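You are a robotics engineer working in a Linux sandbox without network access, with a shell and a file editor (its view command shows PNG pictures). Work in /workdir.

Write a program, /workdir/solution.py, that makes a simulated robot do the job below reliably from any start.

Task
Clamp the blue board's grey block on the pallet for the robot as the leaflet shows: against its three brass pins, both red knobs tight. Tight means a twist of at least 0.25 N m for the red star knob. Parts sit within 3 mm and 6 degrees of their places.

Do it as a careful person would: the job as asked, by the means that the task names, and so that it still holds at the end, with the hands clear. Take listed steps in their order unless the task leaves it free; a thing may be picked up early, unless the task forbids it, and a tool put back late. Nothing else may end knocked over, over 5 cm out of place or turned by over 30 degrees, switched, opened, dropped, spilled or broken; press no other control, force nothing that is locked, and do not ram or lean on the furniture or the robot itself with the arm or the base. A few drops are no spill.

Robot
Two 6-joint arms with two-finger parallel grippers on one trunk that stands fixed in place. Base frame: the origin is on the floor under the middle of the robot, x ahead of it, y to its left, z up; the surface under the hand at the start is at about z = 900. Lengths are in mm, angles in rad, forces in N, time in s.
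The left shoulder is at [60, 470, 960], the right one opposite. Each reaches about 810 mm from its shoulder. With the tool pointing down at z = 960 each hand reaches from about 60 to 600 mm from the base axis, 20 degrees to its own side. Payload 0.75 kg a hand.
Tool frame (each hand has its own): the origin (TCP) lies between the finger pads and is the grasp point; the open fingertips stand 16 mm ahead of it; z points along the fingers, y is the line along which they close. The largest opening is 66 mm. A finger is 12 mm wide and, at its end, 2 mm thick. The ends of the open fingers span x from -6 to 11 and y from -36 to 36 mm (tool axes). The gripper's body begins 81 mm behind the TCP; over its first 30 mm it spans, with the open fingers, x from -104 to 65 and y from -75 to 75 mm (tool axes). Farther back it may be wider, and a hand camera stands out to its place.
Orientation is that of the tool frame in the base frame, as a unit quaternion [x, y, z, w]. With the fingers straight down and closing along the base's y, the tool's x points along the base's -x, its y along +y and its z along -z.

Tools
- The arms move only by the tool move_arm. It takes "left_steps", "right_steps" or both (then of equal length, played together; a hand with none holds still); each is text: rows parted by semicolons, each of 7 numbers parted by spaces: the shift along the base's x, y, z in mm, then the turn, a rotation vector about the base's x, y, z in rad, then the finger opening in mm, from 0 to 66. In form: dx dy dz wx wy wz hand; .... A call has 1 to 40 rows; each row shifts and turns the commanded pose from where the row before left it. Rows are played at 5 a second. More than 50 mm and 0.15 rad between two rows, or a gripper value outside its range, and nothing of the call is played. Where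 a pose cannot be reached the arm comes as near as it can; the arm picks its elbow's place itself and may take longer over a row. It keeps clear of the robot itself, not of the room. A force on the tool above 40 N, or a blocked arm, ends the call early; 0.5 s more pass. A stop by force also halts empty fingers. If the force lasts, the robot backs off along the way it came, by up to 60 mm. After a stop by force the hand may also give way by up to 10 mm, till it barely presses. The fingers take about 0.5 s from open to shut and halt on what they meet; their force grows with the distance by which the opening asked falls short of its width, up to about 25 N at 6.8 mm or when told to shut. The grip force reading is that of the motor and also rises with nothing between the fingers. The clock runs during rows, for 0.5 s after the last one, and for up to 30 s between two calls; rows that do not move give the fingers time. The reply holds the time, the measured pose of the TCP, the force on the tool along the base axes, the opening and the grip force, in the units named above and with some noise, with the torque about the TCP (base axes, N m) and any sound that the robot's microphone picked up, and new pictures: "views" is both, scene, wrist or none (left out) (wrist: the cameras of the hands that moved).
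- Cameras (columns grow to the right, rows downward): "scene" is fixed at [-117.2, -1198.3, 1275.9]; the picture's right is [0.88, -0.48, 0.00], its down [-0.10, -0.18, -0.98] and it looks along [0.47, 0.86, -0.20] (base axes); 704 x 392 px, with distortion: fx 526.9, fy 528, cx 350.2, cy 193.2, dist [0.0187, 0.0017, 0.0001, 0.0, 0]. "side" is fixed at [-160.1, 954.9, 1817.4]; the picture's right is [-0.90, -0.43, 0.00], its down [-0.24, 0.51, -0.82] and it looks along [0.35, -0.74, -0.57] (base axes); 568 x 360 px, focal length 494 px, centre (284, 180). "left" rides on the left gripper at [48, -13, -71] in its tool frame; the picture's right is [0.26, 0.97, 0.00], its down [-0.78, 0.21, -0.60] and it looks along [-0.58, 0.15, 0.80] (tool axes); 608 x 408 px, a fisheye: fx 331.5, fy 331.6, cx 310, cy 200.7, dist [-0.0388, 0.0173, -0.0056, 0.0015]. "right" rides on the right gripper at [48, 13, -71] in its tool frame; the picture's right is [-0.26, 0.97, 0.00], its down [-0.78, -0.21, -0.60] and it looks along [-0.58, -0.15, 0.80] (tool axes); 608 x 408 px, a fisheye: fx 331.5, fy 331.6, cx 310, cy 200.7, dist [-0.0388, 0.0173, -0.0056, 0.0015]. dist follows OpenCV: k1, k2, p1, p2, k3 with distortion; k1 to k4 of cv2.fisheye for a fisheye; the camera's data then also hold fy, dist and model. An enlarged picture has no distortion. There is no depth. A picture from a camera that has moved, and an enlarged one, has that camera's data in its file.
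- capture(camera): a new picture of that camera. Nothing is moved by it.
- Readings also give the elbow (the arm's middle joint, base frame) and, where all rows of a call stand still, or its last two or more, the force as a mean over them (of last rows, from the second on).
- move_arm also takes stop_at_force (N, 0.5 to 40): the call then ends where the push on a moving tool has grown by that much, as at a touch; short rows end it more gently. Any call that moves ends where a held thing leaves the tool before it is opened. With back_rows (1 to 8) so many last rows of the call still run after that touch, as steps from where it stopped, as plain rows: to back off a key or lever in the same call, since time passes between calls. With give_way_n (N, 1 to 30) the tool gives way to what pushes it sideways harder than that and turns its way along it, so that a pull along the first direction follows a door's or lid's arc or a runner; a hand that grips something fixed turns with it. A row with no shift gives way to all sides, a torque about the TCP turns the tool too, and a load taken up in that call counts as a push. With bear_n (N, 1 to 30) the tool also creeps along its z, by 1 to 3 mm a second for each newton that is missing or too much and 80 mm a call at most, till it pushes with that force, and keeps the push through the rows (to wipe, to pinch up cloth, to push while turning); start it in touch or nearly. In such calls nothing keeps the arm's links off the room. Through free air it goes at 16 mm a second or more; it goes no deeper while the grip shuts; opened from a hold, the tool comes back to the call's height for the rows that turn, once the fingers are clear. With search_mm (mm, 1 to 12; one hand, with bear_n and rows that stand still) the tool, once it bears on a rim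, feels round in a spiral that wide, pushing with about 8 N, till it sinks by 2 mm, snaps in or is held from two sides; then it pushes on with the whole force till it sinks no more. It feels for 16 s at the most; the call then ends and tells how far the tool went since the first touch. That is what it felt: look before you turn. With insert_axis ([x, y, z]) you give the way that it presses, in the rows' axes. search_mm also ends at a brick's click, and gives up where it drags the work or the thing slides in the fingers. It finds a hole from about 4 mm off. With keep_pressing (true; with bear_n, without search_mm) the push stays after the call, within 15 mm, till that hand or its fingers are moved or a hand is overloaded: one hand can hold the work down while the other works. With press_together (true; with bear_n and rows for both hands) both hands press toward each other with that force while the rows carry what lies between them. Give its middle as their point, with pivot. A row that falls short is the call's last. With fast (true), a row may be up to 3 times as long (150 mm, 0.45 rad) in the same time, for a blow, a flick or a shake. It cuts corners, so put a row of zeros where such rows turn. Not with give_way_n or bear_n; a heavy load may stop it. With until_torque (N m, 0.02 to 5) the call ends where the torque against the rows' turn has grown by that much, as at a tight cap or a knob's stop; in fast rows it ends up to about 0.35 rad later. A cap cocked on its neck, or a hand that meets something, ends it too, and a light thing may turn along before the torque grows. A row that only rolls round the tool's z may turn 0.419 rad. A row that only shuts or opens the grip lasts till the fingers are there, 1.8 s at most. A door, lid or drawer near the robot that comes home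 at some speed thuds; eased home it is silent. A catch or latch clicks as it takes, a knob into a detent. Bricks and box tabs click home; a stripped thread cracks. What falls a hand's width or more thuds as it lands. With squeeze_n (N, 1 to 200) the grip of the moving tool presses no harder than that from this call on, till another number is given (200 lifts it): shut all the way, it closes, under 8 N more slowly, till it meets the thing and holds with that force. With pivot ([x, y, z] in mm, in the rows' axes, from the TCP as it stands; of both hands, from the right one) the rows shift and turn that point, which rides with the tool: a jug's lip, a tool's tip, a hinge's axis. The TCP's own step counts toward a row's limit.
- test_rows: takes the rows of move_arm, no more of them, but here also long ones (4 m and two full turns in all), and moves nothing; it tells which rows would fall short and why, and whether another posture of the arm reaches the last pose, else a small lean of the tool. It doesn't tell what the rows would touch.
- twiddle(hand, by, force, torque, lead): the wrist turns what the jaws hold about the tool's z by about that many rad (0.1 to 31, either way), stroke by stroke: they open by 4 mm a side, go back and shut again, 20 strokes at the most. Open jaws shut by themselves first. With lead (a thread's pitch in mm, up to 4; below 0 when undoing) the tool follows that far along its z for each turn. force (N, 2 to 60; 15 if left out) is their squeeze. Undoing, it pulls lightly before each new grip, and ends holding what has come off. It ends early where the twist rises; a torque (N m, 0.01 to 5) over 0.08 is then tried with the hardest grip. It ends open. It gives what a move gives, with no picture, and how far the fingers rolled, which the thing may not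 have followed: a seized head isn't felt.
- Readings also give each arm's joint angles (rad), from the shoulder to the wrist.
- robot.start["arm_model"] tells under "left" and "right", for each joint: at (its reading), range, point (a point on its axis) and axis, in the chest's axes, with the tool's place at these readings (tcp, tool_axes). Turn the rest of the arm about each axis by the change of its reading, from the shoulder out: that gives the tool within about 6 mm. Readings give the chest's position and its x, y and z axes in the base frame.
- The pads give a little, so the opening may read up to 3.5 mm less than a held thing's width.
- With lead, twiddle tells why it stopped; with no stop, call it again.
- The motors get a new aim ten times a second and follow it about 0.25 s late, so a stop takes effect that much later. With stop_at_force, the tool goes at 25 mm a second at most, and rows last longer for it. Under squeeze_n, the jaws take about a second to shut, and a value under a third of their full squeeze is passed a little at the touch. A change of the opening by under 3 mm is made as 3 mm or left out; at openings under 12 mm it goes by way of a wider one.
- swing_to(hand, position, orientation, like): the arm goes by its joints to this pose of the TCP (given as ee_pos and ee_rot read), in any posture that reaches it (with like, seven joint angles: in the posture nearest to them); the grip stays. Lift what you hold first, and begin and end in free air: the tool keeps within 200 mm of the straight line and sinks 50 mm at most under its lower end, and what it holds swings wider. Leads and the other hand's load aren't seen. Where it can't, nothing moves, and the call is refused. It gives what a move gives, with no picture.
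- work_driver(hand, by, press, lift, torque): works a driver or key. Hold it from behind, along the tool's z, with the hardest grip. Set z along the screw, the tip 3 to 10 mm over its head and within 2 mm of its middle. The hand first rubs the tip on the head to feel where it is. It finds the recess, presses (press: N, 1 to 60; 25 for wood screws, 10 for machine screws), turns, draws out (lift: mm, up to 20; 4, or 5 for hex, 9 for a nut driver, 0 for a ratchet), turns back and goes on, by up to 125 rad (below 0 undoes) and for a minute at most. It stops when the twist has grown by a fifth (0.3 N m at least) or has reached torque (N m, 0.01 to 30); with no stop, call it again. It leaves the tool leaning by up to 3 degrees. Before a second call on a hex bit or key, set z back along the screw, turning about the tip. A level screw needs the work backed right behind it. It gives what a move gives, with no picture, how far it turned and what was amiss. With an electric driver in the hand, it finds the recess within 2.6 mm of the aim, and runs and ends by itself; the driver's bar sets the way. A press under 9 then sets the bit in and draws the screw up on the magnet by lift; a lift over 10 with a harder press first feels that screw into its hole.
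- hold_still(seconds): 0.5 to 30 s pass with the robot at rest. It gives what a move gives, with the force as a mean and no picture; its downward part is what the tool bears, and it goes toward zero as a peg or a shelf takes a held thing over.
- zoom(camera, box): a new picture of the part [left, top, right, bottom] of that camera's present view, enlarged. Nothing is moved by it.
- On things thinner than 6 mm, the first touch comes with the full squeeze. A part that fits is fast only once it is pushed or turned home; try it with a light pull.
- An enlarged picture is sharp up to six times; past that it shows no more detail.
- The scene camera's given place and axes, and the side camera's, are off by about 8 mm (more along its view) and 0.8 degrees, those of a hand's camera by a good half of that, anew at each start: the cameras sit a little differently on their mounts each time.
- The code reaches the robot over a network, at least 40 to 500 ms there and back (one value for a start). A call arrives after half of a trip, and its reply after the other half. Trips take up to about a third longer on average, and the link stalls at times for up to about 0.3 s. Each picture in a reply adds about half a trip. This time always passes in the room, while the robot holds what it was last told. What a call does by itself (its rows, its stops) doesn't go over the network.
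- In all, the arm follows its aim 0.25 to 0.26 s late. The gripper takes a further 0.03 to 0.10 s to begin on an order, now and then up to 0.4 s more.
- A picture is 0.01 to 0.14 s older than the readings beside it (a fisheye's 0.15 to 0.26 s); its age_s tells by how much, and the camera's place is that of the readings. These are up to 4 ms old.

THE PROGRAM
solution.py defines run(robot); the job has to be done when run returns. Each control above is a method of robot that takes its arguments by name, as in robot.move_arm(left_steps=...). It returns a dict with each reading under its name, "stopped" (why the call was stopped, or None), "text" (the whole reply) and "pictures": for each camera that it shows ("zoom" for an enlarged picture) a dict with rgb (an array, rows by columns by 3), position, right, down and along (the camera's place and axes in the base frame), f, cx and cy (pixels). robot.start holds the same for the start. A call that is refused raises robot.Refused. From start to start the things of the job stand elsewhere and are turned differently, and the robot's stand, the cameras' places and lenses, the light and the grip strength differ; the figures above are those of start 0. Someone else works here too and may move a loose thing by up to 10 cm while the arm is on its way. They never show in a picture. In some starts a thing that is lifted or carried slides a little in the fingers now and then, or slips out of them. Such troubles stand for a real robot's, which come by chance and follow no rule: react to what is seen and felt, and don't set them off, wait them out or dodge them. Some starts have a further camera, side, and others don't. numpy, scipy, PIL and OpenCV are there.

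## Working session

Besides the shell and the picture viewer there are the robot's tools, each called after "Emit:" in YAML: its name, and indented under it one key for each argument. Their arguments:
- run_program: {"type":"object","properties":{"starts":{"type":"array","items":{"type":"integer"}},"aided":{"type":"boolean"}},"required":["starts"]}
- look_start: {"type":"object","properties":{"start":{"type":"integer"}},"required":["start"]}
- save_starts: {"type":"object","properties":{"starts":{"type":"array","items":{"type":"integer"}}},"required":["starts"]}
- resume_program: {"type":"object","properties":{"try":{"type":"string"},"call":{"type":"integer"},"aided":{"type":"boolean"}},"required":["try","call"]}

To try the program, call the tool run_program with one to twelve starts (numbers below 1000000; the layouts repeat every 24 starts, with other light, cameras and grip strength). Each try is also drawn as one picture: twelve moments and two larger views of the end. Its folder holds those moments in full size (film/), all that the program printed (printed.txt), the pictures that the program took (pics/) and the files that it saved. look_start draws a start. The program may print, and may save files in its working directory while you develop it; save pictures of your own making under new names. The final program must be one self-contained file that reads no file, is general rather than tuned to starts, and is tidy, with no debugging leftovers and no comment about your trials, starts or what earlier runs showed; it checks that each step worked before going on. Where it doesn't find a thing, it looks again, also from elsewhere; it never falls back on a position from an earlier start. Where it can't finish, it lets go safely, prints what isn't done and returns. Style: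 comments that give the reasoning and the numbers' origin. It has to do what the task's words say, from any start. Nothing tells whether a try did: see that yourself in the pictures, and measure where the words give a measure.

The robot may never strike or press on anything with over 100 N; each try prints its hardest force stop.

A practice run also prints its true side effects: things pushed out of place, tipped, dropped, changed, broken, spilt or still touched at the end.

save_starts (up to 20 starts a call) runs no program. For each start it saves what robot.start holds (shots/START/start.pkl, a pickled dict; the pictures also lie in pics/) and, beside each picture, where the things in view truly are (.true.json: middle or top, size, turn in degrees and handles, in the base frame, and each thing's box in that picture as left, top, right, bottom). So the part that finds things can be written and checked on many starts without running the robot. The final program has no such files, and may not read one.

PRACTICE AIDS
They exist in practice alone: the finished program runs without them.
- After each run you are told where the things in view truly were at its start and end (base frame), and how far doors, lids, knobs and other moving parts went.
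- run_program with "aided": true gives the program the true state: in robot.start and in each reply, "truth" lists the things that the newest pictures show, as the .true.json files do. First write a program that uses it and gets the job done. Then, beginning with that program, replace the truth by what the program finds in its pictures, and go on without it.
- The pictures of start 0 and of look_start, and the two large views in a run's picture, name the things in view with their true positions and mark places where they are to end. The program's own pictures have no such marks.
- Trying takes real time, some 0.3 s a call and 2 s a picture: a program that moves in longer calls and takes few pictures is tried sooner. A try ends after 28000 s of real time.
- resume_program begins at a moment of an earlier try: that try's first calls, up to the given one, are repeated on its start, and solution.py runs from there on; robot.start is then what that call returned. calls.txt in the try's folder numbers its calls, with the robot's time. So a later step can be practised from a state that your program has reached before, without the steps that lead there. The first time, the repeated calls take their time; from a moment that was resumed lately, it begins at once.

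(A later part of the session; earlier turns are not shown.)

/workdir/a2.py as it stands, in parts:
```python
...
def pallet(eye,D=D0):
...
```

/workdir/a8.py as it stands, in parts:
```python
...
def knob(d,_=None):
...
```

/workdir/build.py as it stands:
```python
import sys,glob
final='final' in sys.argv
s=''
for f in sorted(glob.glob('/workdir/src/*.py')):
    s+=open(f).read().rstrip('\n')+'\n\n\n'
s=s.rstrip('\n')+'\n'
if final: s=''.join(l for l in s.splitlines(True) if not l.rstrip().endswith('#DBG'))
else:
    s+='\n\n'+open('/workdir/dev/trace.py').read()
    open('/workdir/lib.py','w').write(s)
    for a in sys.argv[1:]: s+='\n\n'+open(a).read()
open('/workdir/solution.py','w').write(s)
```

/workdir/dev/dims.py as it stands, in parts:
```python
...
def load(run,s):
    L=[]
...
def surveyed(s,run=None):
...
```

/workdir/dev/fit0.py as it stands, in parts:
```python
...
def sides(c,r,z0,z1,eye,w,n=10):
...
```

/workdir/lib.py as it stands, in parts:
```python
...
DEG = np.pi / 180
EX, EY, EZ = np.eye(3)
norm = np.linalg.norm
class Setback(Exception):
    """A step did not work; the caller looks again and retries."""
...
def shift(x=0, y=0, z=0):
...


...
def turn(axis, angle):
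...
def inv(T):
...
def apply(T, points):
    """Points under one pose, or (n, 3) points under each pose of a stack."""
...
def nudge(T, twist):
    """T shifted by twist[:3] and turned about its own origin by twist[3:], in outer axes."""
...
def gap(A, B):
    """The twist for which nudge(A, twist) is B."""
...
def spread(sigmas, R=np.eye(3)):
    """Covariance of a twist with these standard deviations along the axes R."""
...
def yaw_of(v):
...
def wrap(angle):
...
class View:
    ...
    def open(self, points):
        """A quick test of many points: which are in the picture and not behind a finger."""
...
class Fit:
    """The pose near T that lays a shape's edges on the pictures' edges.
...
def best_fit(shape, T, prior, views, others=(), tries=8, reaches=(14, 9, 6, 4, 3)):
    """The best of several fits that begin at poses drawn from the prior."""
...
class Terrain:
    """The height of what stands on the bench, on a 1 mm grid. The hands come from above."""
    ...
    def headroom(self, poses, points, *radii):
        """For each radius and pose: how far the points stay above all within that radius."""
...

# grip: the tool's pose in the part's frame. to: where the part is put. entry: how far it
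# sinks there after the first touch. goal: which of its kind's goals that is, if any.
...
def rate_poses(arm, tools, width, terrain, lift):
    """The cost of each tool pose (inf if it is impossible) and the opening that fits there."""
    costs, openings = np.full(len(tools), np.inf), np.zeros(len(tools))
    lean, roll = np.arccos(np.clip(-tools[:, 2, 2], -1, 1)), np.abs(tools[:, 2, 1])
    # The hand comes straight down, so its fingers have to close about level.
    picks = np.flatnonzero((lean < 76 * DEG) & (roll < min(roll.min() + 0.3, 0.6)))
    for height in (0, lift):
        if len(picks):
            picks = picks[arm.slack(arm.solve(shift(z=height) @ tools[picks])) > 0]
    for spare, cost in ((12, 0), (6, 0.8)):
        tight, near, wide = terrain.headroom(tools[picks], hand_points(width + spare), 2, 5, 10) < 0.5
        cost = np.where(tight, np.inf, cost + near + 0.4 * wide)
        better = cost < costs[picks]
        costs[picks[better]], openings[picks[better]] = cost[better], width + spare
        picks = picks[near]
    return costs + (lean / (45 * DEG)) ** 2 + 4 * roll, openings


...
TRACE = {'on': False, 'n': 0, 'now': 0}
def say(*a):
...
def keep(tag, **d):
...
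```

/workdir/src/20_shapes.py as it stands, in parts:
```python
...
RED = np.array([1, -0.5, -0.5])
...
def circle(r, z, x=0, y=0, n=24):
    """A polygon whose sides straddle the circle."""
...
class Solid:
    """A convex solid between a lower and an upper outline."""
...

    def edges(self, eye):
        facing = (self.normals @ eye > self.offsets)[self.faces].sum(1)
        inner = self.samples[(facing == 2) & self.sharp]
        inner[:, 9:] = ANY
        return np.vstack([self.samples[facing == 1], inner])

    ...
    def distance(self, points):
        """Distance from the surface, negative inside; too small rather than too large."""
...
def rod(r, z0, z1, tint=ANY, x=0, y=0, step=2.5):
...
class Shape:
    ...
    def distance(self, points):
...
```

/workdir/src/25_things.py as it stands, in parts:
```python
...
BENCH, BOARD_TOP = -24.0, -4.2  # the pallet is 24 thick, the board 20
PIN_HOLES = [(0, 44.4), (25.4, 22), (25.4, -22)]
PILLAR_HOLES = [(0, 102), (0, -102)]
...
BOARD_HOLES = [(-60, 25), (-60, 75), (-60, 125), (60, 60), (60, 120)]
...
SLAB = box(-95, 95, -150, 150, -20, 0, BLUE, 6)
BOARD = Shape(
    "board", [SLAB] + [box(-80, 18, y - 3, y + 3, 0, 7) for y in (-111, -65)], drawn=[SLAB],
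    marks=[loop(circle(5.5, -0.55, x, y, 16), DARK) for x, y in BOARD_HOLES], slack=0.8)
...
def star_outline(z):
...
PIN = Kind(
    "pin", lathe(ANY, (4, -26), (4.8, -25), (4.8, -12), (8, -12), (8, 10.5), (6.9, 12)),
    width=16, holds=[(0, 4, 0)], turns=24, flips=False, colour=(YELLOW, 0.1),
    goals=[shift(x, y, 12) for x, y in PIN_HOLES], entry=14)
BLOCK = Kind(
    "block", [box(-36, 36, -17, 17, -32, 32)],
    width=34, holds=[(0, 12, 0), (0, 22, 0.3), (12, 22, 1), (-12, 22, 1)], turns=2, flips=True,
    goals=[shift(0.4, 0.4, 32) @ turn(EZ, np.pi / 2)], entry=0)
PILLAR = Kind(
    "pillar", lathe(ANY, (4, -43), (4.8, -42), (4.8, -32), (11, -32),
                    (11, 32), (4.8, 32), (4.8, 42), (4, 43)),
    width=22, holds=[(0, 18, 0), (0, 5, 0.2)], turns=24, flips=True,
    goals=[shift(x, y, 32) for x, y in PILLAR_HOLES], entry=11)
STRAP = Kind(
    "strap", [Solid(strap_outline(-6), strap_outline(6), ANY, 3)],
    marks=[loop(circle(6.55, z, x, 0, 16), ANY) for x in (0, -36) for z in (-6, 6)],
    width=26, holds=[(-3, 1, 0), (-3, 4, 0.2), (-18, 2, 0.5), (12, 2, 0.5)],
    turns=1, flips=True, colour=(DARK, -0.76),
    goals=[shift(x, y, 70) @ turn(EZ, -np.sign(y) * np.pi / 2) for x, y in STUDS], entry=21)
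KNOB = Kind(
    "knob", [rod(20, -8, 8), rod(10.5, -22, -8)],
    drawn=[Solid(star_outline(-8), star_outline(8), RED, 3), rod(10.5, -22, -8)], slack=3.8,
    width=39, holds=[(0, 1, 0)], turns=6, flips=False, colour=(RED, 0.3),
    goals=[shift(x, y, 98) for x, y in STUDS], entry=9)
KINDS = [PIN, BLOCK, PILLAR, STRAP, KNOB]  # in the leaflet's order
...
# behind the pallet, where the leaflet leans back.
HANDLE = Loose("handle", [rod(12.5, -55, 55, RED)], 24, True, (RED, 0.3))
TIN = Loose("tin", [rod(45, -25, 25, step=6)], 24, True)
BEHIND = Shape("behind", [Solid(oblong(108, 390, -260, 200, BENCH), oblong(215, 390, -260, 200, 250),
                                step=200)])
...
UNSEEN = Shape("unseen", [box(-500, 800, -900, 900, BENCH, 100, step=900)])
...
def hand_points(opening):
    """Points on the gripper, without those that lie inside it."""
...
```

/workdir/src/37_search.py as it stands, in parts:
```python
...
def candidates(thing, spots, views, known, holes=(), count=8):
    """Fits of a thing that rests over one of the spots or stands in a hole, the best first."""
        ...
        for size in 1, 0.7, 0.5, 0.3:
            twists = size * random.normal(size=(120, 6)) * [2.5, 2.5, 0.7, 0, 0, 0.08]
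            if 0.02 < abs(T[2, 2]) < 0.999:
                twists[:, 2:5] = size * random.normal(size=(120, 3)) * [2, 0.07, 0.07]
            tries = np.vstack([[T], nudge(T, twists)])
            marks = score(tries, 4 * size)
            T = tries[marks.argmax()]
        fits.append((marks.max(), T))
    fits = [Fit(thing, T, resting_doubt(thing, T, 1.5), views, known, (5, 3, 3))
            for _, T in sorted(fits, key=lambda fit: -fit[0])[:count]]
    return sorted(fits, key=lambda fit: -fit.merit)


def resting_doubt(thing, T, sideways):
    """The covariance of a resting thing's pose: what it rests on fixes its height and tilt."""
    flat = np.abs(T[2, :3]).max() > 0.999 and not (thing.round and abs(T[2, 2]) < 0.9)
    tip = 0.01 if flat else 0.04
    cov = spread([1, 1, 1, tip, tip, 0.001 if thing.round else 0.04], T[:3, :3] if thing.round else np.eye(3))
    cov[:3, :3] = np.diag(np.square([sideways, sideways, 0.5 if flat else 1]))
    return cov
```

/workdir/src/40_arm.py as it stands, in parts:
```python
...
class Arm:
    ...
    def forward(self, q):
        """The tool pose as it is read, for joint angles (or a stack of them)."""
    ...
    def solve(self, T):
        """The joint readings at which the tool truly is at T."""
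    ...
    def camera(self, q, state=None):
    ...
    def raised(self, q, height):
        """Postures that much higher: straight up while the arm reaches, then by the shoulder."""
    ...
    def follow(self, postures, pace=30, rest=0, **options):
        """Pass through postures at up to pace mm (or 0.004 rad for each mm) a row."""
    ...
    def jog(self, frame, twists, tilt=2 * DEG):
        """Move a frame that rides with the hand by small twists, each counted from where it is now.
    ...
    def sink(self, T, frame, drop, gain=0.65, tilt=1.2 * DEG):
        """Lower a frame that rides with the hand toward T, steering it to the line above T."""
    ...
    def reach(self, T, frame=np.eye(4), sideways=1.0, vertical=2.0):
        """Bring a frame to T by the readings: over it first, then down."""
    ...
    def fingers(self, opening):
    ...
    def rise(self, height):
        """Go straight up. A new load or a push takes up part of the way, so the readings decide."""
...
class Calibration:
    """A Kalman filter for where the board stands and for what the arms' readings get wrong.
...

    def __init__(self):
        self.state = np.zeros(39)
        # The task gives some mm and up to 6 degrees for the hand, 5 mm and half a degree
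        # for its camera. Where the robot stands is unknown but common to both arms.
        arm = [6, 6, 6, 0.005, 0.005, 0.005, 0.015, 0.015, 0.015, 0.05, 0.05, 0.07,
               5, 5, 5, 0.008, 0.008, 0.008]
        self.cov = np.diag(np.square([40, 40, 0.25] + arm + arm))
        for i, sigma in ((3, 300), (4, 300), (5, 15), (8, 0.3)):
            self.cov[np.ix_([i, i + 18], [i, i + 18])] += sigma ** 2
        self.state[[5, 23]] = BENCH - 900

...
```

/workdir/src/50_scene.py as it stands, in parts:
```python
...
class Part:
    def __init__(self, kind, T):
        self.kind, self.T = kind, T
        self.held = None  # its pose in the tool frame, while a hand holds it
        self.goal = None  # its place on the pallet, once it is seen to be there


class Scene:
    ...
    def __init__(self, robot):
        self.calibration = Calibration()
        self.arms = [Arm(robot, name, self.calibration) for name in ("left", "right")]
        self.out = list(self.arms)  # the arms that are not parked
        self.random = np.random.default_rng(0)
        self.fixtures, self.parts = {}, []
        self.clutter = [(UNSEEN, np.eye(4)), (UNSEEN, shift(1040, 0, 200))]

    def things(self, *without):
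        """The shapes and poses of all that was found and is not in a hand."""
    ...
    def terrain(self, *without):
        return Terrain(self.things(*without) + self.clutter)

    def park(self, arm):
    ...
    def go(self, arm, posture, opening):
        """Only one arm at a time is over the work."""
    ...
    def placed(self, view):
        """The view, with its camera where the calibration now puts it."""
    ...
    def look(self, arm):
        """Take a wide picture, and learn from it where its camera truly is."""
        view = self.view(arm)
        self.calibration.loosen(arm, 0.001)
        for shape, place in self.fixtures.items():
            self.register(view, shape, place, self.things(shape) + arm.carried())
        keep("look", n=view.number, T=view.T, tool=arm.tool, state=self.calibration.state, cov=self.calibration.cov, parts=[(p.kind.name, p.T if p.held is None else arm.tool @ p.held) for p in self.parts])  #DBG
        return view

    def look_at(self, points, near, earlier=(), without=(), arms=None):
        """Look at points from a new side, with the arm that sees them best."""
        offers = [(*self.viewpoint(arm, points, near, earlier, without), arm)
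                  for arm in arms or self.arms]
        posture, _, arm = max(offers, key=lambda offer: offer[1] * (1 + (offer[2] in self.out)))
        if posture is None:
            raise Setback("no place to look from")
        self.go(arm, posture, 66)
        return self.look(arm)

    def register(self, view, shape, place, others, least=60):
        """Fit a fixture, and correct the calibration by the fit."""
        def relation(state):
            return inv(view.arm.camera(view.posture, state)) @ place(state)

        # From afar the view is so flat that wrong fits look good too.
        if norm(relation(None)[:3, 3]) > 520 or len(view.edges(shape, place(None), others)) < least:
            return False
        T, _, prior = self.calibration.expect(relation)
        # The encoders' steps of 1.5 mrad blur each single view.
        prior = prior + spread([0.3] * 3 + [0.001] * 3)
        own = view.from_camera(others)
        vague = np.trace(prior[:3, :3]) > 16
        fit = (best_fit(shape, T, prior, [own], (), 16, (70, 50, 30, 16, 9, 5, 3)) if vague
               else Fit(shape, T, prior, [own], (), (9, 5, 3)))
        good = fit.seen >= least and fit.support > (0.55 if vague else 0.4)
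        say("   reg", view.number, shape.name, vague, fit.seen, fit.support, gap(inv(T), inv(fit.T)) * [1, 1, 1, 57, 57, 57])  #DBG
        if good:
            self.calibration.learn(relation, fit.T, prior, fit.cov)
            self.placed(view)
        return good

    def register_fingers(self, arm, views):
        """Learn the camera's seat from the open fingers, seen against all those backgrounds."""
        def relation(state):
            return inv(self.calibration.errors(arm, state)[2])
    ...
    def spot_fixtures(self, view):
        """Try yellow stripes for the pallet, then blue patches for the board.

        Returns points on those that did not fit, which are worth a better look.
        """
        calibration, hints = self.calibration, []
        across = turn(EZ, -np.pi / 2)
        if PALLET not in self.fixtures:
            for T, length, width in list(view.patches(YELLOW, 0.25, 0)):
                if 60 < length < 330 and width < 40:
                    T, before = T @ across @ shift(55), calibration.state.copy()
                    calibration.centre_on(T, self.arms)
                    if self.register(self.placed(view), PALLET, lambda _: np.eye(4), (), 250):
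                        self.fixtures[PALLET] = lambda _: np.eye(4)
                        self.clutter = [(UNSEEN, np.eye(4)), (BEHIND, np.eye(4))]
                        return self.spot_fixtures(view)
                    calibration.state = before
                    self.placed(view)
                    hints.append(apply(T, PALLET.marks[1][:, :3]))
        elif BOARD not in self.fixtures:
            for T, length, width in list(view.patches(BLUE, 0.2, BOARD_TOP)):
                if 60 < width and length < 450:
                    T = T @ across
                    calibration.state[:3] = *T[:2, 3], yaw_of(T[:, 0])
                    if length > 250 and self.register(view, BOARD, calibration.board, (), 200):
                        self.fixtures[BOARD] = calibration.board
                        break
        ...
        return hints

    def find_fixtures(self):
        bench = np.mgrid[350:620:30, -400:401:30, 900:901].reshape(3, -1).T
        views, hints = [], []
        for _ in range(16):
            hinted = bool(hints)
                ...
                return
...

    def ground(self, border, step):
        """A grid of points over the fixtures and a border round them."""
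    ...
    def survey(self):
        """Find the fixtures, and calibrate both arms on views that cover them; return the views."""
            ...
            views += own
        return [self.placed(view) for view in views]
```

View /workdir/m.png

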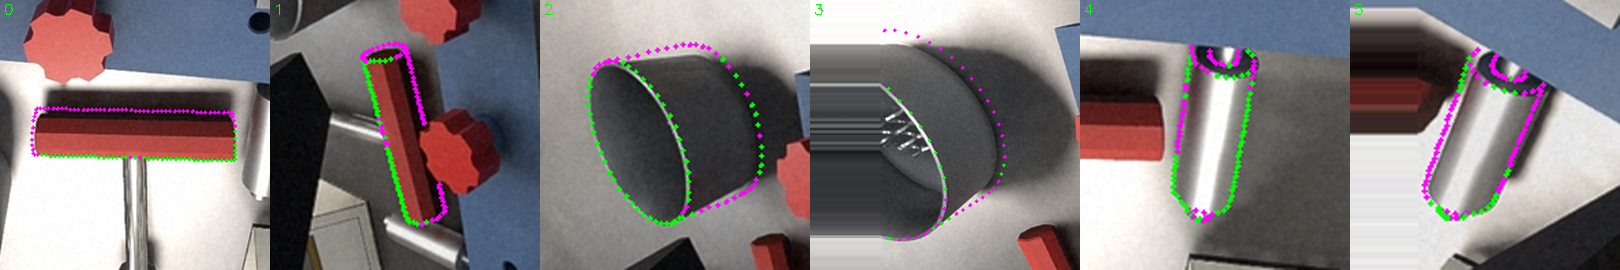

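```bash
cd /workdir && python3 - <<'EOF'
s=open('src/25_things.py').read()
s=s.replace("rod(12.5, -55, 55, RED)","rod(10.7, -55, 55, RED)").replace("[rod(45, -25, 25, step=6)]","[Solid(circle(41, -25), circle(45, 25), step=6)]")
s=s.replace("Solid(star_outline(-8), star_outline(8), RED, 3), rod","Solid(star_outline(-8), star_outline(8), RED, 3).rims(), rod")
open('src/25_things.py','w').write(s)
s=open('src/20_shapes.py').read()
s=s.replace('''    def edges(self, eye):
        facing''','''    def rims(self):
        """The solid, showing no edges but the level ones."""
        level = np.abs(self.samples[:, 5]) < 0.5
        self.samples, self.faces, self.sharp = self.samples[level], self.faces[level], self.sharp[level]
        return self

    def edges(self, eye):
        facing''',1)
open('src/20_shapes.py','w').write(s)

s=open('src/50_scene.py').read()
s=s.replace("""once it is seen to be there
""","""once it is seen to be there
        self.tight = False  # for a knob
""")
s=s.replace("""        self.calibration = Calibration()
        self.arms""","""        self.calibration = Calibration()
        self.arms""").replace("""        self.fixtures, self.parts = {}, []
        self.clutter = [(UNSEEN, np.eye(4)), (UNSEEN, shift(1040, 0, 200))]
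""","""        self.fixtures, self.parts, self.clutter = {}, [], []
        self.last_seen = {}  # for a kind of which a part is lost: points where it was

    def missing(self, kind):
        return len(kind.goals if kind in KINDS else [kind]) - sum(p.kind is kind for p in self.parts)
""")
s=s.replace("""        return Terrain(self.things(*without) + self.clutter)
""","""        unseen = [(UNSEEN, np.eye(4))] * any(map(self.missing, KINDS))
        return Terrain(self.things(*without) + self.clutter + unseen)
""")
s=s.replace("self.clutter = [(UNSEEN, np.eye(4)), (BEHIND, np.eye(4))]","self.clutter = [(BEHIND, np.eye(4))]")
s=s.replace("""    def find_fixtures(self):
""","""    def find_fixtures(self):
        self.calibration.reset()
        self.fixtures, self.clutter = {}, [(UNSEEN, shift(1040, 0, 200))]
""")
s=s.replace("""        return [self.placed(view) for view in views]
""","""        for shape, place in self.fixtures.items():
            fit = Fit(shape, place(None), spread([0.5] * 3 + [0.002] * 3),
                      [*map(self.placed, views)], self.things(shape), (3,))
            say("SURVEY", shape.name, fit.seen, fit.merit)  #DBG
            if fit.merit < 0.35:
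                raise Setback(f"the views of the {shape.name} do not agree")
        return views

    def refit(self, part, views):
        \"\"\"Fit a resting part near where it should be; tell whether it is there.\"\"\"
        kind = part.kind
        fit = best_fit(kind, part.T, resting_doubt(kind, part.T), views, self.things(part), 5)
        say("   refit", [v.number for v in views], kind.name, fit.seen, fit.merit, gap(part.T, fit.T) * [1, 1, 1, 57, 57, 57])  #DBG
        keep("fit", n=views[-1].number, cam=views[-1].T, tool=views[-1].hand[0][1], kind=kind.name, T=fit.T, T0=part.T)  #DBG
        if fit.merit > 0.33:
            part.T = fit.T
        return fit.merit > 0.33

    def lose(self, part, reason, places):
        self.parts.remove(part)
        self.last_seen[part.kind] = np.atleast_2d(places)
        raise Setback(f"a {part.kind.name} {reason}")

    def confirm(self, part):
        \"\"\"Look at a part from two sides; if it is not there, it is lost.\"\"\"
        views = []
        for _ in range(2):
            views.append(self.look_at(apply(part.T, part.kind.points[::3]), 170, views, [part]))
        if not self.refit(part, views):
            self.lose(part, "is not where it was", part.T[:3, 3])

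    def doubted(self, view):
        \"\"\"The parts that a view should show plainly but does not.\"\"\"
        doubted = []
        for part in self.parts:
            if part.held is None and part.kind in KINDS and norm(part.T[:3, 3] - view.T[:3, 3]) < 350:
                fit = Fit(part.kind, part.T, resting_doubt(part.kind, part.T), [view], self.things(part), (6, 4, 3))
                whole = len(part.kind.edges(apply(inv(part.T), view.T[:3, 3])))
                if fit.seen > 0.6 * whole and fit.support < 0.22:
                    say("   DOUBT", view.number, part.kind.name, part.T[:3, 3], fit.seen, fit.support)  #DBG
                    doubted.append(part)
        return doubted

    def holes(self, kind):
        \"\"\"The poses of a pin or a pillar in the holes of the board and of the pallet.\"\"\"
        if kind not in (PIN, PILLAR):
            return []
        mouths = [self.calibration.board() @ shift(*hole) for hole in BOARD_HOLES]
        mouths += [shift(*hole) for hole in PIN_HOLES + PILLAR_HOLES]
        return [T @ shift(z=kind.foot - kind.entry) for T in mouths]

    def search(self, kind, spots, views):
        \"\"\"Take in the missing things of a kind that the views show; return a doubtful fit, if any.\"\"\"
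        def vacant(fit):
            core = apply(fit.T, 0.6 * kind.points)
            return all(p.kind.distance(apply(inv(p.T), core)).min() > 0 for p in self.parts)

        seats = kind.goals if kind in (STRAP, KNOB) else self.holes(kind)
        while before := self.missing(kind):
            fits = candidates(kind, spots, views, self.things(), seats)
            say("search", kind.name, len(spots), len(views), *[f"{f.merit:.2f}@{f.T[:3, 3].round()}" for f in fits[:4]])  #DBG
            for fit in fits:
                # True fits come to 0.45 and more, chance ones to less than 0.3.
                if self.missing(kind) and fit.merit > 0.4 and vacant(fit):
                    self.parts.append(Part(kind, fit.T))
            if self.missing(kind) == before:
                return next((fit for fit in fits if fit.merit > 0.22 and vacant(fit)), None)
        return None

    def seek(self, kind, spots, views, rounds):
        \"\"\"Search those spots, with further views of them and of what is doubtful while a part is missing.\"\"\"
        doubtful = self.search(kind, spots, views) if views else None
        for _ in range(rounds):
            if not self.missing(kind):
                return
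            targets = [(self.random.choice(spots, 200), 220)] * 3
            if doubtful:
                targets[:1] = [(apply(doubtful.T, kind.points[::3]), 180)] * 2
            for points, near in targets:
                views.append(self.look_at(points, near, views))
            doubtful = self.search(kind, spots, views)

    def take_stock(self):
        \"\"\"Find the parts on and round the board: the plainest first, since each explains edges away.\"\"\"
        views, spots = self.survey(), self.ground(150, 4)
        off = BOARD.distance(apply(inv(self.calibration.board()), spots))
        for kind in KNOB, STRAP, BLOCK:
            self.search(kind, spots[off < 20], views)
        for thing in HANDLE, TIN:
            self.search(thing, spots[(off > 20) & (off < 110)][::3] + 40 * EX, views)
        for kind in KNOB, STRAP, BLOCK, PIN, PILLAR:
            self.seek(kind, spots[off < 85], views, 2)

    def find_lost(self):
        \"\"\"Look for missing parts: first round where they were last, then all over.\"\"\"
        for kind in filter(self.missing, KINDS):
            spots, views = self.ground(190, 4), []
            if kind in self.last_seen:
                off = norm(spots[:, None, :2] - self.last_seen.pop(kind)[:, :2], axis=2).min(1)
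                self.seek(kind, spots[off < off.min() + 120], views, 2)
            self.seek(kind, spots, views, 4)
            if self.missing(kind):
                raise Setback(f"a {kind.name} is nowhere to be seen")
""")
open('src/50_scene.py','w').write(s)
s=open('src/37_search.py').read()
s=s.replace("resting_doubt(thing, T, 1.5)","resting_doubt(thing, T)").replace("def resting_doubt(thing, T, sideways)","def resting_doubt(thing, T)").replace("[sideways, sideways,","[1.5, 1.5,")
open('src/37_search.py','w').write(s)
s=open('src/40_arm.py').read()
s=s.replace("""    def __init__(self):
        self.state = np.zeros(39)""","""    def __init__(self):
        self.reset()

    def reset(self):
        self.state = np.zeros(39)""")
open('src/40_arm.py','w').write(s)
EOF
cat > src/60_plan.py <<'EOF'
# ---------------------------------------------------------------- choosing grips

# A place to put a part. entry: how far it sinks there after the first touch.
# goal: which of its kind's goals that is, or None for a rest on the way.
Place = namedtuple("Place", "T entry goal")
# grip: the tool's pose in the part's frame. cost: of the whole way that this move begins.
Move = namedtuple("Move", "cost part arm grip opening place")
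MOVE_COST = 3.0  # one more pick and place is as bad as leaning the hand by 55 degrees at both ends
FIRST_TURN = 70 * DEG  # a knob is turned this far onto its thread before it is let go


def rate_poses(arm, tools, width, terrain, lift):
    """The cost of each tool pose (inf if it is impossible) and the opening that fits there."""
    costs, openings = np.full(len(tools), np.inf), np.zeros(len(tools))
    lean, roll = np.arccos(np.clip(-tools[:, 2, 2], -1, 1)), np.abs(tools[:, 2, 1])
    # The hand comes straight down, so its fingers have to close about level.
    picks = np.flatnonzero((lean < 78 * DEG) & (roll < min(roll.min() + 0.3, 0.6)))
    stretch = np.zeros(len(tools))
    for height in (lift, 0):
        if len(picks):
            q = arm.solve(shift(z=height) @ tools[picks])
            stretch[picks] = np.maximum(0.75 - q[:, 2], 0)  # a nearly straight arm moves jerkily
            picks = picks[arm.slack(q) > 0]
    for spare, cost in ((12, 0), (6, 0.8)):
        tight, near, wide = terrain.headroom(tools[picks], hand_points(width + spare), 2, 5, 10) < 0.5
        cost = np.where(tight, np.inf, cost + near + 0.4 * wide)
        better = cost < costs[picks]
        costs[picks[better]], openings[picks[better]] = cost[better], width + spare
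        picks = picks[near]
    return costs + (lean / (45 * DEG)) ** 2 + 4 * roll + 2.5 * stretch, openings


def rate_place(arm, kind, place, grips, terrain):
    """The cost and the opening for each grip of a part at a place."""
    turns = np.linspace(0, -FIRST_TURN, 3 if kind is KNOB and place.goal is not None else 1)
    rated = np.array([rate_poses(arm, T @ grips, kind.width, terrain, place.entry + 8)
                      for T in place.T @ turn(EZ, turns)])
    return rated[:, 0].max(0), rated[:, 1].min(0)


class Station:
    """A place of a part, with the cheapest twin of each grip for each arm."""

    def __init__(self, arms, kind, place, terrain):
        grips = (kind.twins[:, None] @ kind.grips).reshape(-1, 4, 4)
        rated = np.array([rate_place(arm, kind, place, grips, terrain) for arm in arms])
        costs, self.openings = rated.swapaxes(0, 1).reshape(2, len(arms), len(kind.twins), -1)
        self.place, self.costs, self.twins = place, costs.min(1), costs.argmin(1)


def rests(scene, kind, terrain):
    """Free places to put a part down for a new grip or for the other arm."""
    if kind.round:
        return [Place(T, kind.entry, None) for T in scene.holes(kind) if terrain.height(T[:3, 3], 12) < 1]
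    board, places = scene.calibration.board(), []
    # On the board, or on the bench before the pallet, no nearer its edge than the board lies.
    front = apply(board, SLAB.corners)[:, 0].min()
    for T, half in ((board, (70, 125)), (shift(front + 45, 0, BENCH), (5, 125))):
        x, y, yaw = np.random.default_rng(0).uniform(-1, 1, (3, 400))
        poses = T @ shift(x * half[0], y * half[1], kind.foot) @ turn(EZ, np.pi * yaw)
        under = apply(poses, kind.points)
        flat = (terrain.height(under) > T[2, 3] - 1) & (terrain.height(under, 10) < T[2, 3] + 1)
        places += [Place(spot, 0, None) for spot in poses[flat.all(1)][:30]]
    return places


def plan(scene, part, ends):
    """The first move on the cheapest way of a part to one of those places; its cost may be inf."""
    kind, terrain = part.kind, scene.terrain(part)
    here = Place(part.T, kind.entry * kind.round, None)
    stations = [Station(scene.arms, kind, place, terrain) for place in [here, *ends]]

    def cheapest():
        costs = np.array([station.costs for station in stations])
        legs = (costs[:, None] + costs + kind.grip_costs).min((2, 3)) + MOVE_COST
        to_go = np.full(len(stations), np.inf)
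        to_go[1:1 + len(ends)] = 0
        for _ in range(2):
            to_go = np.minimum(to_go, (legs + to_go).min(1))
        return stations[np.argmin(legs[0] + to_go)], (legs[0] + to_go).min()

    start, (end, cost) = stations[0], cheapest()
    if cost > 2 * MOVE_COST + start.costs.min() + min(station.costs.min() for station in stations[1:]):
        stations += [Station(scene.arms, kind, place, terrain) for place in rests(scene, kind, terrain)]
        end, cost = cheapest()
    say("plan", kind.name, part.T[:3, 3], "->", end.place.T[:3, 3], end.place.goal, "cost", cost, len(stations))  #DBG
    arm, grip = np.unravel_index(np.argmin(start.costs + end.costs + kind.grip_costs), start.costs.shape)
    twin = start.twins[arm, grip]
    return Move(cost, part, scene.arms[arm], kind.twins[twin] @ kind.grips[grip],
                start.openings[arm, twin, grip], end.place)


def landing(arm, places, terrain):
    """For the load as it sits in the hand: the best of the places, its pose there and the opening."""
    kind, offers = arm.load.kind, []
    for place in places:
        costs, openings = rate_place(arm, kind, place, kind.twins @ inv(arm.load.held), terrain)
        poses = place.T @ kind.twins
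        # Of poses that are about as good, the one that the wrist is nearest to.
        costs += 0.1 * np.abs(arm.solve(poses @ inv(arm.load.held)) - arm.posture).max(1)
        offers += zip(costs, [place] * len(costs), poses, openings)
    cost, *best = min(offers, key=lambda offer: offer[0], default=[np.inf])
    return best if np.isfinite(cost) else None


def widest_swing(scene, knob):
    """The arm and the grip that turn a knob farthest at a stroke, and the yaws it runs between."""
    terrain, yaws, offers = scene.terrain(knob), np.arange(72) * 5 * DEG, []
    for arm in scene.arms:
        for grip in KNOB.grips[KNOB.grip_costs == 0]:
            tools = KNOB.goals[knob.goal] @ turn(EZ, yaws) @ grip
            free = ((arm.slack(arm.solve(shift(z=KNOB.entry) @ tools)) > 0.08)
                    & (terrain.headroom(tools, hand_points(62), 8)[0] > 4))
            ends = np.flatnonzero(~np.tile(free, 2))
            run = np.diff(ends).argmax()
            low, high = (ends[run] + 1) * 5 * DEG, (ends[run + 1] - 1) * 5 * DEG
            # A leaning hand swings the whole arm about, so it has to earn that.
            offers.append((high - low - 0.8 * np.arccos(-grip[2, 2]), arm, grip, high, low))
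    return max(offers, key=lambda offer: offer[0])[1:]
EOF
cat > src/70_job.py <<'EOF'
# ---------------------------------------------------------------- the job

PITCH = 1.5  # of the M10 studs


class Job(Scene):

    def holds(self, arm, since):
        """Make sure that the fingers still have their load; the pads give up to 3.5 mm."""
        part = arm.load
        if not -6 < arm.width - part.kind.width < 3:
            arm.load = None
            self.lose(part, "is not in the fingers", np.linspace(since[:3, 3], arm.tool[:3, 3], 8))

    def check_load(self, arm):
        """See in a close-up how the load sits in the fingers; tell how far it has slid."""
        part, tool = arm.load, arm.tool
        self.holds(arm, tool)
        local = apply(inv(arm.camera(arm.posture)) @ tool @ part.held, part.kind.corners)
        tangents = local[:, :2] / local[:, 2:]
        half = min(np.ptp(tangents, axis=0).max() / 2 + 0.15, 0.75)
        view = self.view(arm, (tangents.min(0) + tangents.max(0)) / 2, half)
        fits = []
        # It can slide along the pads and turn between them: a little, or else farther.
        for slide, twist, tries in (2, 0.05, 8), (5, 0.2, 40):
            if not fits or fits[0].merit < 0.5:
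                prior = spread([slide, 0.5, slide, 0.015, twist, 0.015], tool[:3, :3])
                fits.append(best_fit(part.kind, tool @ part.held, prior, [view], self.things(), tries, (24, 14, 9, 5, 3)))
        fit = fits[-1] if fits[-1].merit > fits[0].merit + 0.08 else fits[0]
        say("   load", view.number, part.kind.name, fit.seen, *[f.merit for f in fits], gap(part.held, inv(tool) @ fit.T) * [1, 1, 1, 57, 57, 57])  #DBG
        keep("fit", n=view.number, cam=view.T, tool=tool, kind=part.kind.name, T=fit.T, T0=tool @ part.held, load=True)  #DBG
        before = apply(part.held, part.kind.corners)
        if fit.merit > 0.25:
            part.held = inv(tool) @ fit.T
        return norm(apply(part.held, part.kind.corners) - before, axis=1).max()

    def hover(self, arm, part, grip):
        """Bring the open hand over a part, and see that it and those round it are as they were."""
        cleared = []
        while True:
            height = apply(part.T, part.kind.corners)[:, 2].max() - (part.T @ grip)[2, 3] + 40
            self.go(arm, arm.raised(arm.solve(part.T @ grip), height), 66)
            view = self.look(arm)
            doubted = [part] * (not self.refit(part, [view])) + self.doubted(view)
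            doubted = [other for other in doubted if other not in cleared]
            if not doubted:
                return
            self.confirm(doubted[0])
            cleared.append(doubted[0])

    def pick(self, move):
        arm, part = move.arm, move.part
        self.hover(arm, part, move.grip)
        arm.opening = move.opening
        arm.reach(part.T @ move.grip)
        arm.fingers(0)
        say("   shut", arm.width, arm.push, arm.reply[arm.name + "_grasp_force"])  #DBG
        # The pads centre the part and square it up; along them it stays as it was met.
        aside = gap(inv(move.grip), inv(arm.tool) @ part.T)
        part.held, arm.load = nudge(inv(move.grip), aside * [1, 0, 1, 0, 1, 0]), part
        self.holds(arm, part.T)
        arm.rise(part.kind.entry + 10)
        say("   lifted", arm.width, gap(part.T, arm.tool @ part.held)[:3], arm.push)  #DBG
        self.holds(arm, part.T)

    def lower(self, arm, T, entry):
        """Lower the load to T till it bears there, stirring where it catches; tell whether it did."""
        part = arm.load
        seat = shift(z=apply(T, part.kind.corners)[:, 2].min() - T[2, 3]) @ T
        foot = part.held @ inv(T) @ seat
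        if part.kind is BLOCK and norm(T[:2, 3]) < 1:
            # Down past the pins with 2.5 mm to spare, then lightly against them.
            for height in 32, 8:
                arm.reach(shift(-2.5, -2.5, height) @ seat, foot, 1, 3)
            seat, entry = shift(0.7, 0.7) @ seat, -np.inf
            for _ in range(2):
                arm.sink(seat, foot, 0)
        else:
            arm.reach(shift(z=entry + 4.5) @ seat, foot, 0.6, 2)
        free, height, circles = arm.push, gap(seat, arm.tool @ foot)[2], [1.5, 2.5, 3.5, 4.5]
        for _ in range(30):
            # Once it has entered, the hole steers it.
            height = arm.sink(seat, foot, 3, 0.6 * (height > entry - 4))[2]
            self.holds(arm, T)
            if arm.push < free + 6:
                continue
            if height < 3 or not circles:
                break
            angles = np.arange(11) * np.pi / 4
            radii = circles.pop(0) * np.r_[0.5, np.ones(9), 0]
            arm.jog(foot, np.c_[radii * np.cos(angles), radii * np.sin(angles), np.zeros((11, 4))])
            say("      STIR", gap(seat, arm.tool @ foot)[:3], arm.push)  #DBG
        say("   put", part.kind.name, gap(seat, arm.tool @ foot) * [1, 1, 1, 57, 57, 57], arm.push - free)  #DBG
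        return abs(height) < 3.5, free

    @staticmethod
    def ease(arm, free):
        """Take back the push on the load, so that the hand does not sink when it opens."""
        for _ in range(4):
            if arm.push > free + 3:
                arm.jog(np.eye(4), [0, 0, 2.5, 0, 0, 0])

    @staticmethod
    def swing(arm, axis, angle, **options):
        """Turn the hand about an upright axis, rising or sinking as the thread does."""
        angles = np.linspace(0, angle, int(abs(angle) / 0.05) + 2)
        screw = shift(*axis[:2], PITCH * angles / (2 * np.pi)) @ turn(EZ, angles) @ shift(*-axis[:2])
        before = arm.tool
        arm.follow(arm.solve(screw @ before), **options)
        return angle / 2 + wrap(yaw_of((arm.tool @ inv(before))[:, 0]) - angle / 2)

    def start_thread(self, arm, axis, free):
        """Turn the knob that bears on its stud, and try with a light pull whether it has caught."""
        self.swing(arm, axis, -FIRST_TURN, pace=18, rest=1)
        level = arm.tool[2, 3]
        for _ in range(8):
            arm.jog(np.eye(4), [0, 0, 2.5, 0, 0, 0])
            say("      pull", arm.tool[2, 3] - level, arm.push - free)  #DBG
            if arm.tool[2, 3] > level + 4:
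                return False
            if arm.push < free - 5:
                arm.jog(np.eye(4), [0, 0, -3, 0, 0, 0])
                break
        return True

    def put(self, arm, places):
        """Put the load down at one of the places, or else at a rest, and see that it is there."""
        part, kind = arm.load, arm.load.kind
        for _ in range(6):
            terrain = self.terrain()
            choice = landing(arm, places, terrain) or landing(arm, rests(self, kind, terrain), terrain)
            if not choice:
                raise Setback(f"the {kind.name} sits too badly in the fingers")
            (place, T, opening), since = choice, arm.tool
            self.go(arm, arm.raised(arm.solve(T @ inv(part.held)), 36 if kind is BLOCK else place.entry + 20), 0)
            self.holds(arm, since)
            self.look(arm)
            if self.check_load(arm) > 4:
                continue
            seated, free = self.lower(arm, shift(z=place.entry) @ T, 0) if kind is KNOB else self.lower(arm, T, place.entry)
            if seated and kind is KNOB and place.goal is not None:
                seated = self.start_thread(arm, T[:3, 3], free)
                T = shift(*T[:3, 3] + place.entry * EZ) @ turn(EZ, yaw_of((arm.tool @ part.held)[:, 0]))
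            if seated:
                break
            arm.rise(place.entry + 10)
        else:
            raise Setback(f"the {kind.name} does not go into its place")
        self.ease(arm, free)
        arm.fingers(opening)
        part.T, part.held, arm.load = T, None, None
        arm.rise(45)
        arm.fingers(66)
        if not self.refit(part, [self.look(arm)]):
            self.confirm(part)

    def screw_down(self, knob):
        """Turn a knob clockwise, stroke by stroke, till it is tight."""
        arm, grip, high, low = widest_swing(self, knob)
        axis, yaw = KNOB.goals[knob.goal][:3, 3], yaw_of(knob.T[:, 0])
        say("SCREW", arm.name, np.arccos(-grip[2, 2]) / DEG, high / DEG, low / DEG)  #DBG
        for stroke in range(70):
            # The pads lie flat on a lobe, or across two, every 30 degrees.
            start = high - (high - yaw + 5 * DEG) % (30 * DEG) + 5 * DEG
            if stroke:
                self.swing(arm, axis, start - yaw, pace=35, rest=1)
            else:
                self.hover(arm, knob, turn(EZ, start - yaw) @ grip)
            arm.reach(shift(*axis[:2], knob.T[2, 3]) @ turn(EZ, start) @ grip, np.eye(4), 1.8, 2.5)
            arm.fingers(0)
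            if abs(arm.width - KNOB.width) > 7:
                self.lose(knob, "is not on its stud", axis)
            turned = self.swing(arm, axis, low - start, pace=25, until_torque=0.3)
            say("   stroke", stroke, turned / DEG, knob.T[2, 3], arm.width, arm.force, arm.torque, arm.stopped)  #DBG
            if arm.stopped or arm.torque[2] > 0.3:
                for _ in range(12):
                    turned += self.swing(arm, axis, -2.5 * DEG, rest=1)
                    say("      tighten", turned / DEG, arm.width, arm.force, arm.torque)  #DBG
                    if arm.torque[2] > 0.7:
                        knob.tight = True
                        break
            yaw = start + turned
            knob.T = shift(z=max(PITCH * turned / (2 * np.pi), axis[2] - knob.T[2, 3])) @ knob.T @ turn(EZ, turned)
            arm.fingers(62)
            if knob.tight:
                arm.rise(40)
                return
        raise Setback("a knob does not get tight")

    def note_goals(self):
        """Mark the parts that are at a goal, with half a millimetre and a degree in hand."""
        for part in self.parts:
            part.goal = None
            for number, goal in enumerate(part.kind.goals if part.kind in KINDS else []):
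                off = part.T[:3, 3] - goal[:3, 3]
                if part.kind is KNOB:  # anywhere along its thread
                    off[2] -= np.clip(off[2], 0, KNOB.entry)
                axes = [2] if part.kind.round or part.kind is KNOB else [0, 2]
                askew = norm((goal @ part.kind.twins - part.T)[:, :3, axes], axis=1).max(1).min()
                if norm(off) < 2.5 and askew < 5 * DEG:
                    part.goal = number

    def advance(self, kind):
        """Bring a part of this kind one move nearer to a free goal, the easiest one first."""
        own = [part for part in self.parts if part.kind is kind]
        spins = turn(EZ, np.arange(0, 60 if kind is KNOB else 1, 15) * DEG)
        ends = [Place(T @ spin, kind.entry, number) for number, T in enumerate(kind.goals)
                for spin in spins if all(part.goal != number for part in own)]
        move = min((plan(self, part, ends) for part in own if part.goal is None), key=lambda move: move.cost)
        if np.isinf(move.cost):
            raise Setback(f"no {kind.name} lies so that it can be gripped")
        say("MOVE", kind.name, move.arm.name, np.arccos(-(move.part.T @ move.grip)[2, 2].clip(-1, 1)) / DEG, move.opening)  #DBG
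        self.pick(move)
        self.put(move.arm, ends if move.place.goal is not None else [move.place])

    def assemble(self):
        """Do whatever comes next in the leaflet, till nothing is left."""
        while True:
            self.find_lost()
            self.note_goals()
            keep("state", state=self.calibration.state, cov=self.calibration.cov, parts=[(p.kind.name, p.T, p.held, p.goal, p.tight) for p in self.parts])  #DBG
            slack = [p for p in self.parts if p.kind is KNOB and p.goal is not None and not p.tight]
            left = [kind for kind in KINDS if any(p.kind is kind and p.goal is None for p in self.parts)]
            if slack:
                self.screw_down(slack[0])
            elif left:
                self.advance(left[0])
            else:
                return

    def inspect(self):
        """Look the finished pallet over from three sides."""
        parts, views = [part for part in self.parts if part.kind in KINDS], []
        points = np.vstack([apply(part.T, part.kind.points[::9]) for part in parts])
        for _ in range(3):
            views.append(self.look_at(points, 220, views))
        for part in parts:
            if not self.refit(part, views):
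                self.confirm(part)
        self.note_goals()
        if self.undone():
            raise Setback("a part is out of place")

    def undone(self):
        """What is not done, in words."""
        counts = [(kind, sum(p.kind is kind and p.goal is not None and (p.tight or kind is not KNOB)
                             for p in self.parts)) for kind in KINDS]
        return ", ".join(f"{len(kind.goals) - done} x {kind.name}" for kind, done in counts
                         if done < len(kind.goals))

    def let_go(self):
        """Set down what is held, on whatever is under it, and draw the hand back."""
        for arm in self.out:
            if arm.load:
                part, free = arm.load, arm.push
                for _ in range(60):
                    if arm.push < free + 6:
                        arm.sink(arm.tool, np.eye(4), 4)
                part.T, part.held, arm.load = arm.tool @ part.held, None, None
            if arm.opening == 0:
                arm.fingers(min(arm.width + 10, 66))
            arm.rise(30)


def run(robot):
    job = Job(robot)
    for _ in range(12):
        try:
            if not job.parts:
                job.take_stock()
            job.assemble()
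            job.inspect()
            break
        except (Setback, robot.Refused) as trouble:
            print(f"Setback: {trouble}.")
            say("SETBACK", trouble)  #DBG
            job.let_go()
    for arm in job.arms:
        job.park(arm)
    print(f"Not done: {job.undone()}." if job.undone() else "The block is clamped.")
EOF
cat > dev/e9.py <<'EOF'
main=run
def run(robot):
    TRACE['on']=True;keep('start',start=robot.start)
    class Spy:
        start=robot.start
        def __getattr__(s,k): return getattr(robot,k)
        def zoom(s,**k):
            r=robot.zoom(**k)
            if r.get('truth'): keep('truth',things=[t for t in r['truth'] if any(n in t['name'] for n in('pin','block','pillar','strap','knob','pallet','board'))])
            return r
    main(Spy())
EOF
python3 build.py dev/e9.py
cat > a16.py <<'EOF'
from dev.dims import *
for s in map(int,sys.argv[1:]):
    S,V,tr=surveyed(s);t0=time.time();S.survey=lambda:V
    def no(*a,**k): raise Setback('more looks')
    S.look_at=no
    try: S.take_stock()
    except Setback as e: print(e)
    o=[f"{p.kind.name}{min([norm(p.T[:3,3]-t.T[:3,3]) for t in tr if t.kind is p.kind],default=0):.0f}" for p in S.parts];t1=time.time()
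    def pick(m):
        a=m.arm;a.read=a.forward(a.solve(m.part.T@m.grip));a.load=m.part;m.part.held=inv(m.grip);o.append(f"{m.part.kind.name[:3]}:{a.name[0]}{np.arccos(-a.tool[2,2].clip(-1,1))/DEG:.0f}")
    def put(a,places):
        pl,T,op=landing(a,places,S.terrain());p=a.load;a.read=a.forward(a.solve(T@inv(p.held)));p.T,p.held,a.load=T,None,None;o[-1]+=f"/{np.arccos(-a.tool[2,2].clip(-1,1))/DEG:.0f}"
    def screw(k):
        a,g,h,l=widest_swing(S,k);k.tight=True;o.append(f"[{a.name[0]}{np.arccos(-g[2,2])/DEG:.0f} {(h-l)/DEG:.0f}]")
    S.pick,S.put,S.screw_down=pick,put,screw
    try: S.assemble()
    except Setback as e: print(e)
    print(s,*o,round(t1-t0),round(time.time()-t1),flush=True)
EOF
export OMP_NUM_THREADS=1 OPENBLAS_NUM_THREADS=1; python3 a16.py 10 0 1 2 3 & python3 a16.py 5 6 7 8 11; wait
```

```text
more looks
more looks
5 knob0 knob1 strap1 strap1 block0 tin0 pin1 pin1 26 0
10 knob1 knob1 strap1 strap1 block0 tin0 pin0 pin1 pin1 pillar1 pillar1 pin:l1/0 pin:l23/23 pin:l37/53 blo:l30/30 pil:l31/30 pil:l11/52 str:r23/22 str:l0/0 str:r0/0 str:l30/30 kno:l52/52 [l30 170] kno:r15/15 kno:l15/15 [l0 325] 34 15
6 knob1 knob1 strap0 strap0 block2 handle0 tin0 pin1 pin1 pin1 pillar0 pillar2 pin:l1/0 pin:l0/0 pin:l1/0 blo:l1/0 pil:l7/8 pil:l45/45 str:l23/22 str:l31/30 kno:l30/30 [l0 325] kno:l45/45 [l0 325] 24 9
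0 knob1 knob2 strap2 strap2 block0 handle0 tin0 pin1 pin1 pin2 pillar1 pillar1 pin:r22/22 pin:r30/30 pin:r37/38 blo:r37/38 pil:r15/15 pil:r16/75 str:r23/23 str:r1/0 str:l15/15 kno:r30/30 [r45 135] kno:r0/0 kno:l23/22 [l45 160] 28 14
7 knob1 knob1 strap1 strap1 block1 handle0 tin0 pin1 pin1 pin1 pillar1 pillar3 pin:l0/0 pin:l1/0 pin:l7/8 blo:l23/22 pil:l30/30 pil:l5/60 str:l38/37 str:r15/15 str:l0/0 kno:l45/45 [l0 320] kno:r8/8 kno:l8/7 [l0 325] 26 15
1 knob0 knob1 strap1 strap1 block1 handle0 tin0 pin1 pin1 pin1 pillar1 pillar1 pin:l22/22 pin:l29/30 pin:l30/30 blo:l45/45 pil:l14/15 pil:r38/52 str:r45/45 str:r8/7 str:l0/0 kno:r52/52 [l38 135] kno:r7/7 kno:l0/0 [l0 325] 27 16
8 knob1 knob0 strap0 strap0 block1 tin0 pin1 pin0 pin2 pillar1 pillar1 pin:l1/0 pin:l15/15 pin:l30/30 blo:l30/30 pil:l14/52 pil:l46/45 str:r0/0 str:l15/15 str:r1/0 str:l23/22 kno:r7/8 kno:l15/15 [l0 325] kno:r7/7 kno:l15/15 [l0 325] 29 26
2 knob1 knob1 strap1 strap1 block0 handle0 tin0 pin0 pin0 pin1 pillar1 pillar0 pin:l8/8 pin:l22/22 pin:r7/8 pin:l15/15 blo:l45/45 pil:l22/23 pil:r45/45 str:r22/23 str:l0/0 str:r1/0 str:l30/30 kno:r23/23 kno:l7/7 [l0 325] kno:r1/0 kno:l30/30 [l38 125] 28 24
11 knob0 knob1 strap0 strap1 block0 handle0 tin0 pin1 pin1 pin1 pillar2 pillar0 pin:l22/22 pin:r37/38 pin:l45/45 blo:r37/37 pil:r14/15 pil:r13/68 pil:l37/38 str:r30/30 str:r0/0 str:l0/0 kno:r37/37 [l52 120] kno:r0/0 kno:l8/8 [l0 325] 28 17
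more looks
more looks
3 knob1 knob0 strap0 strap0 block0 tin0 pin0 pin0 pin1 pillar1 30 0
```

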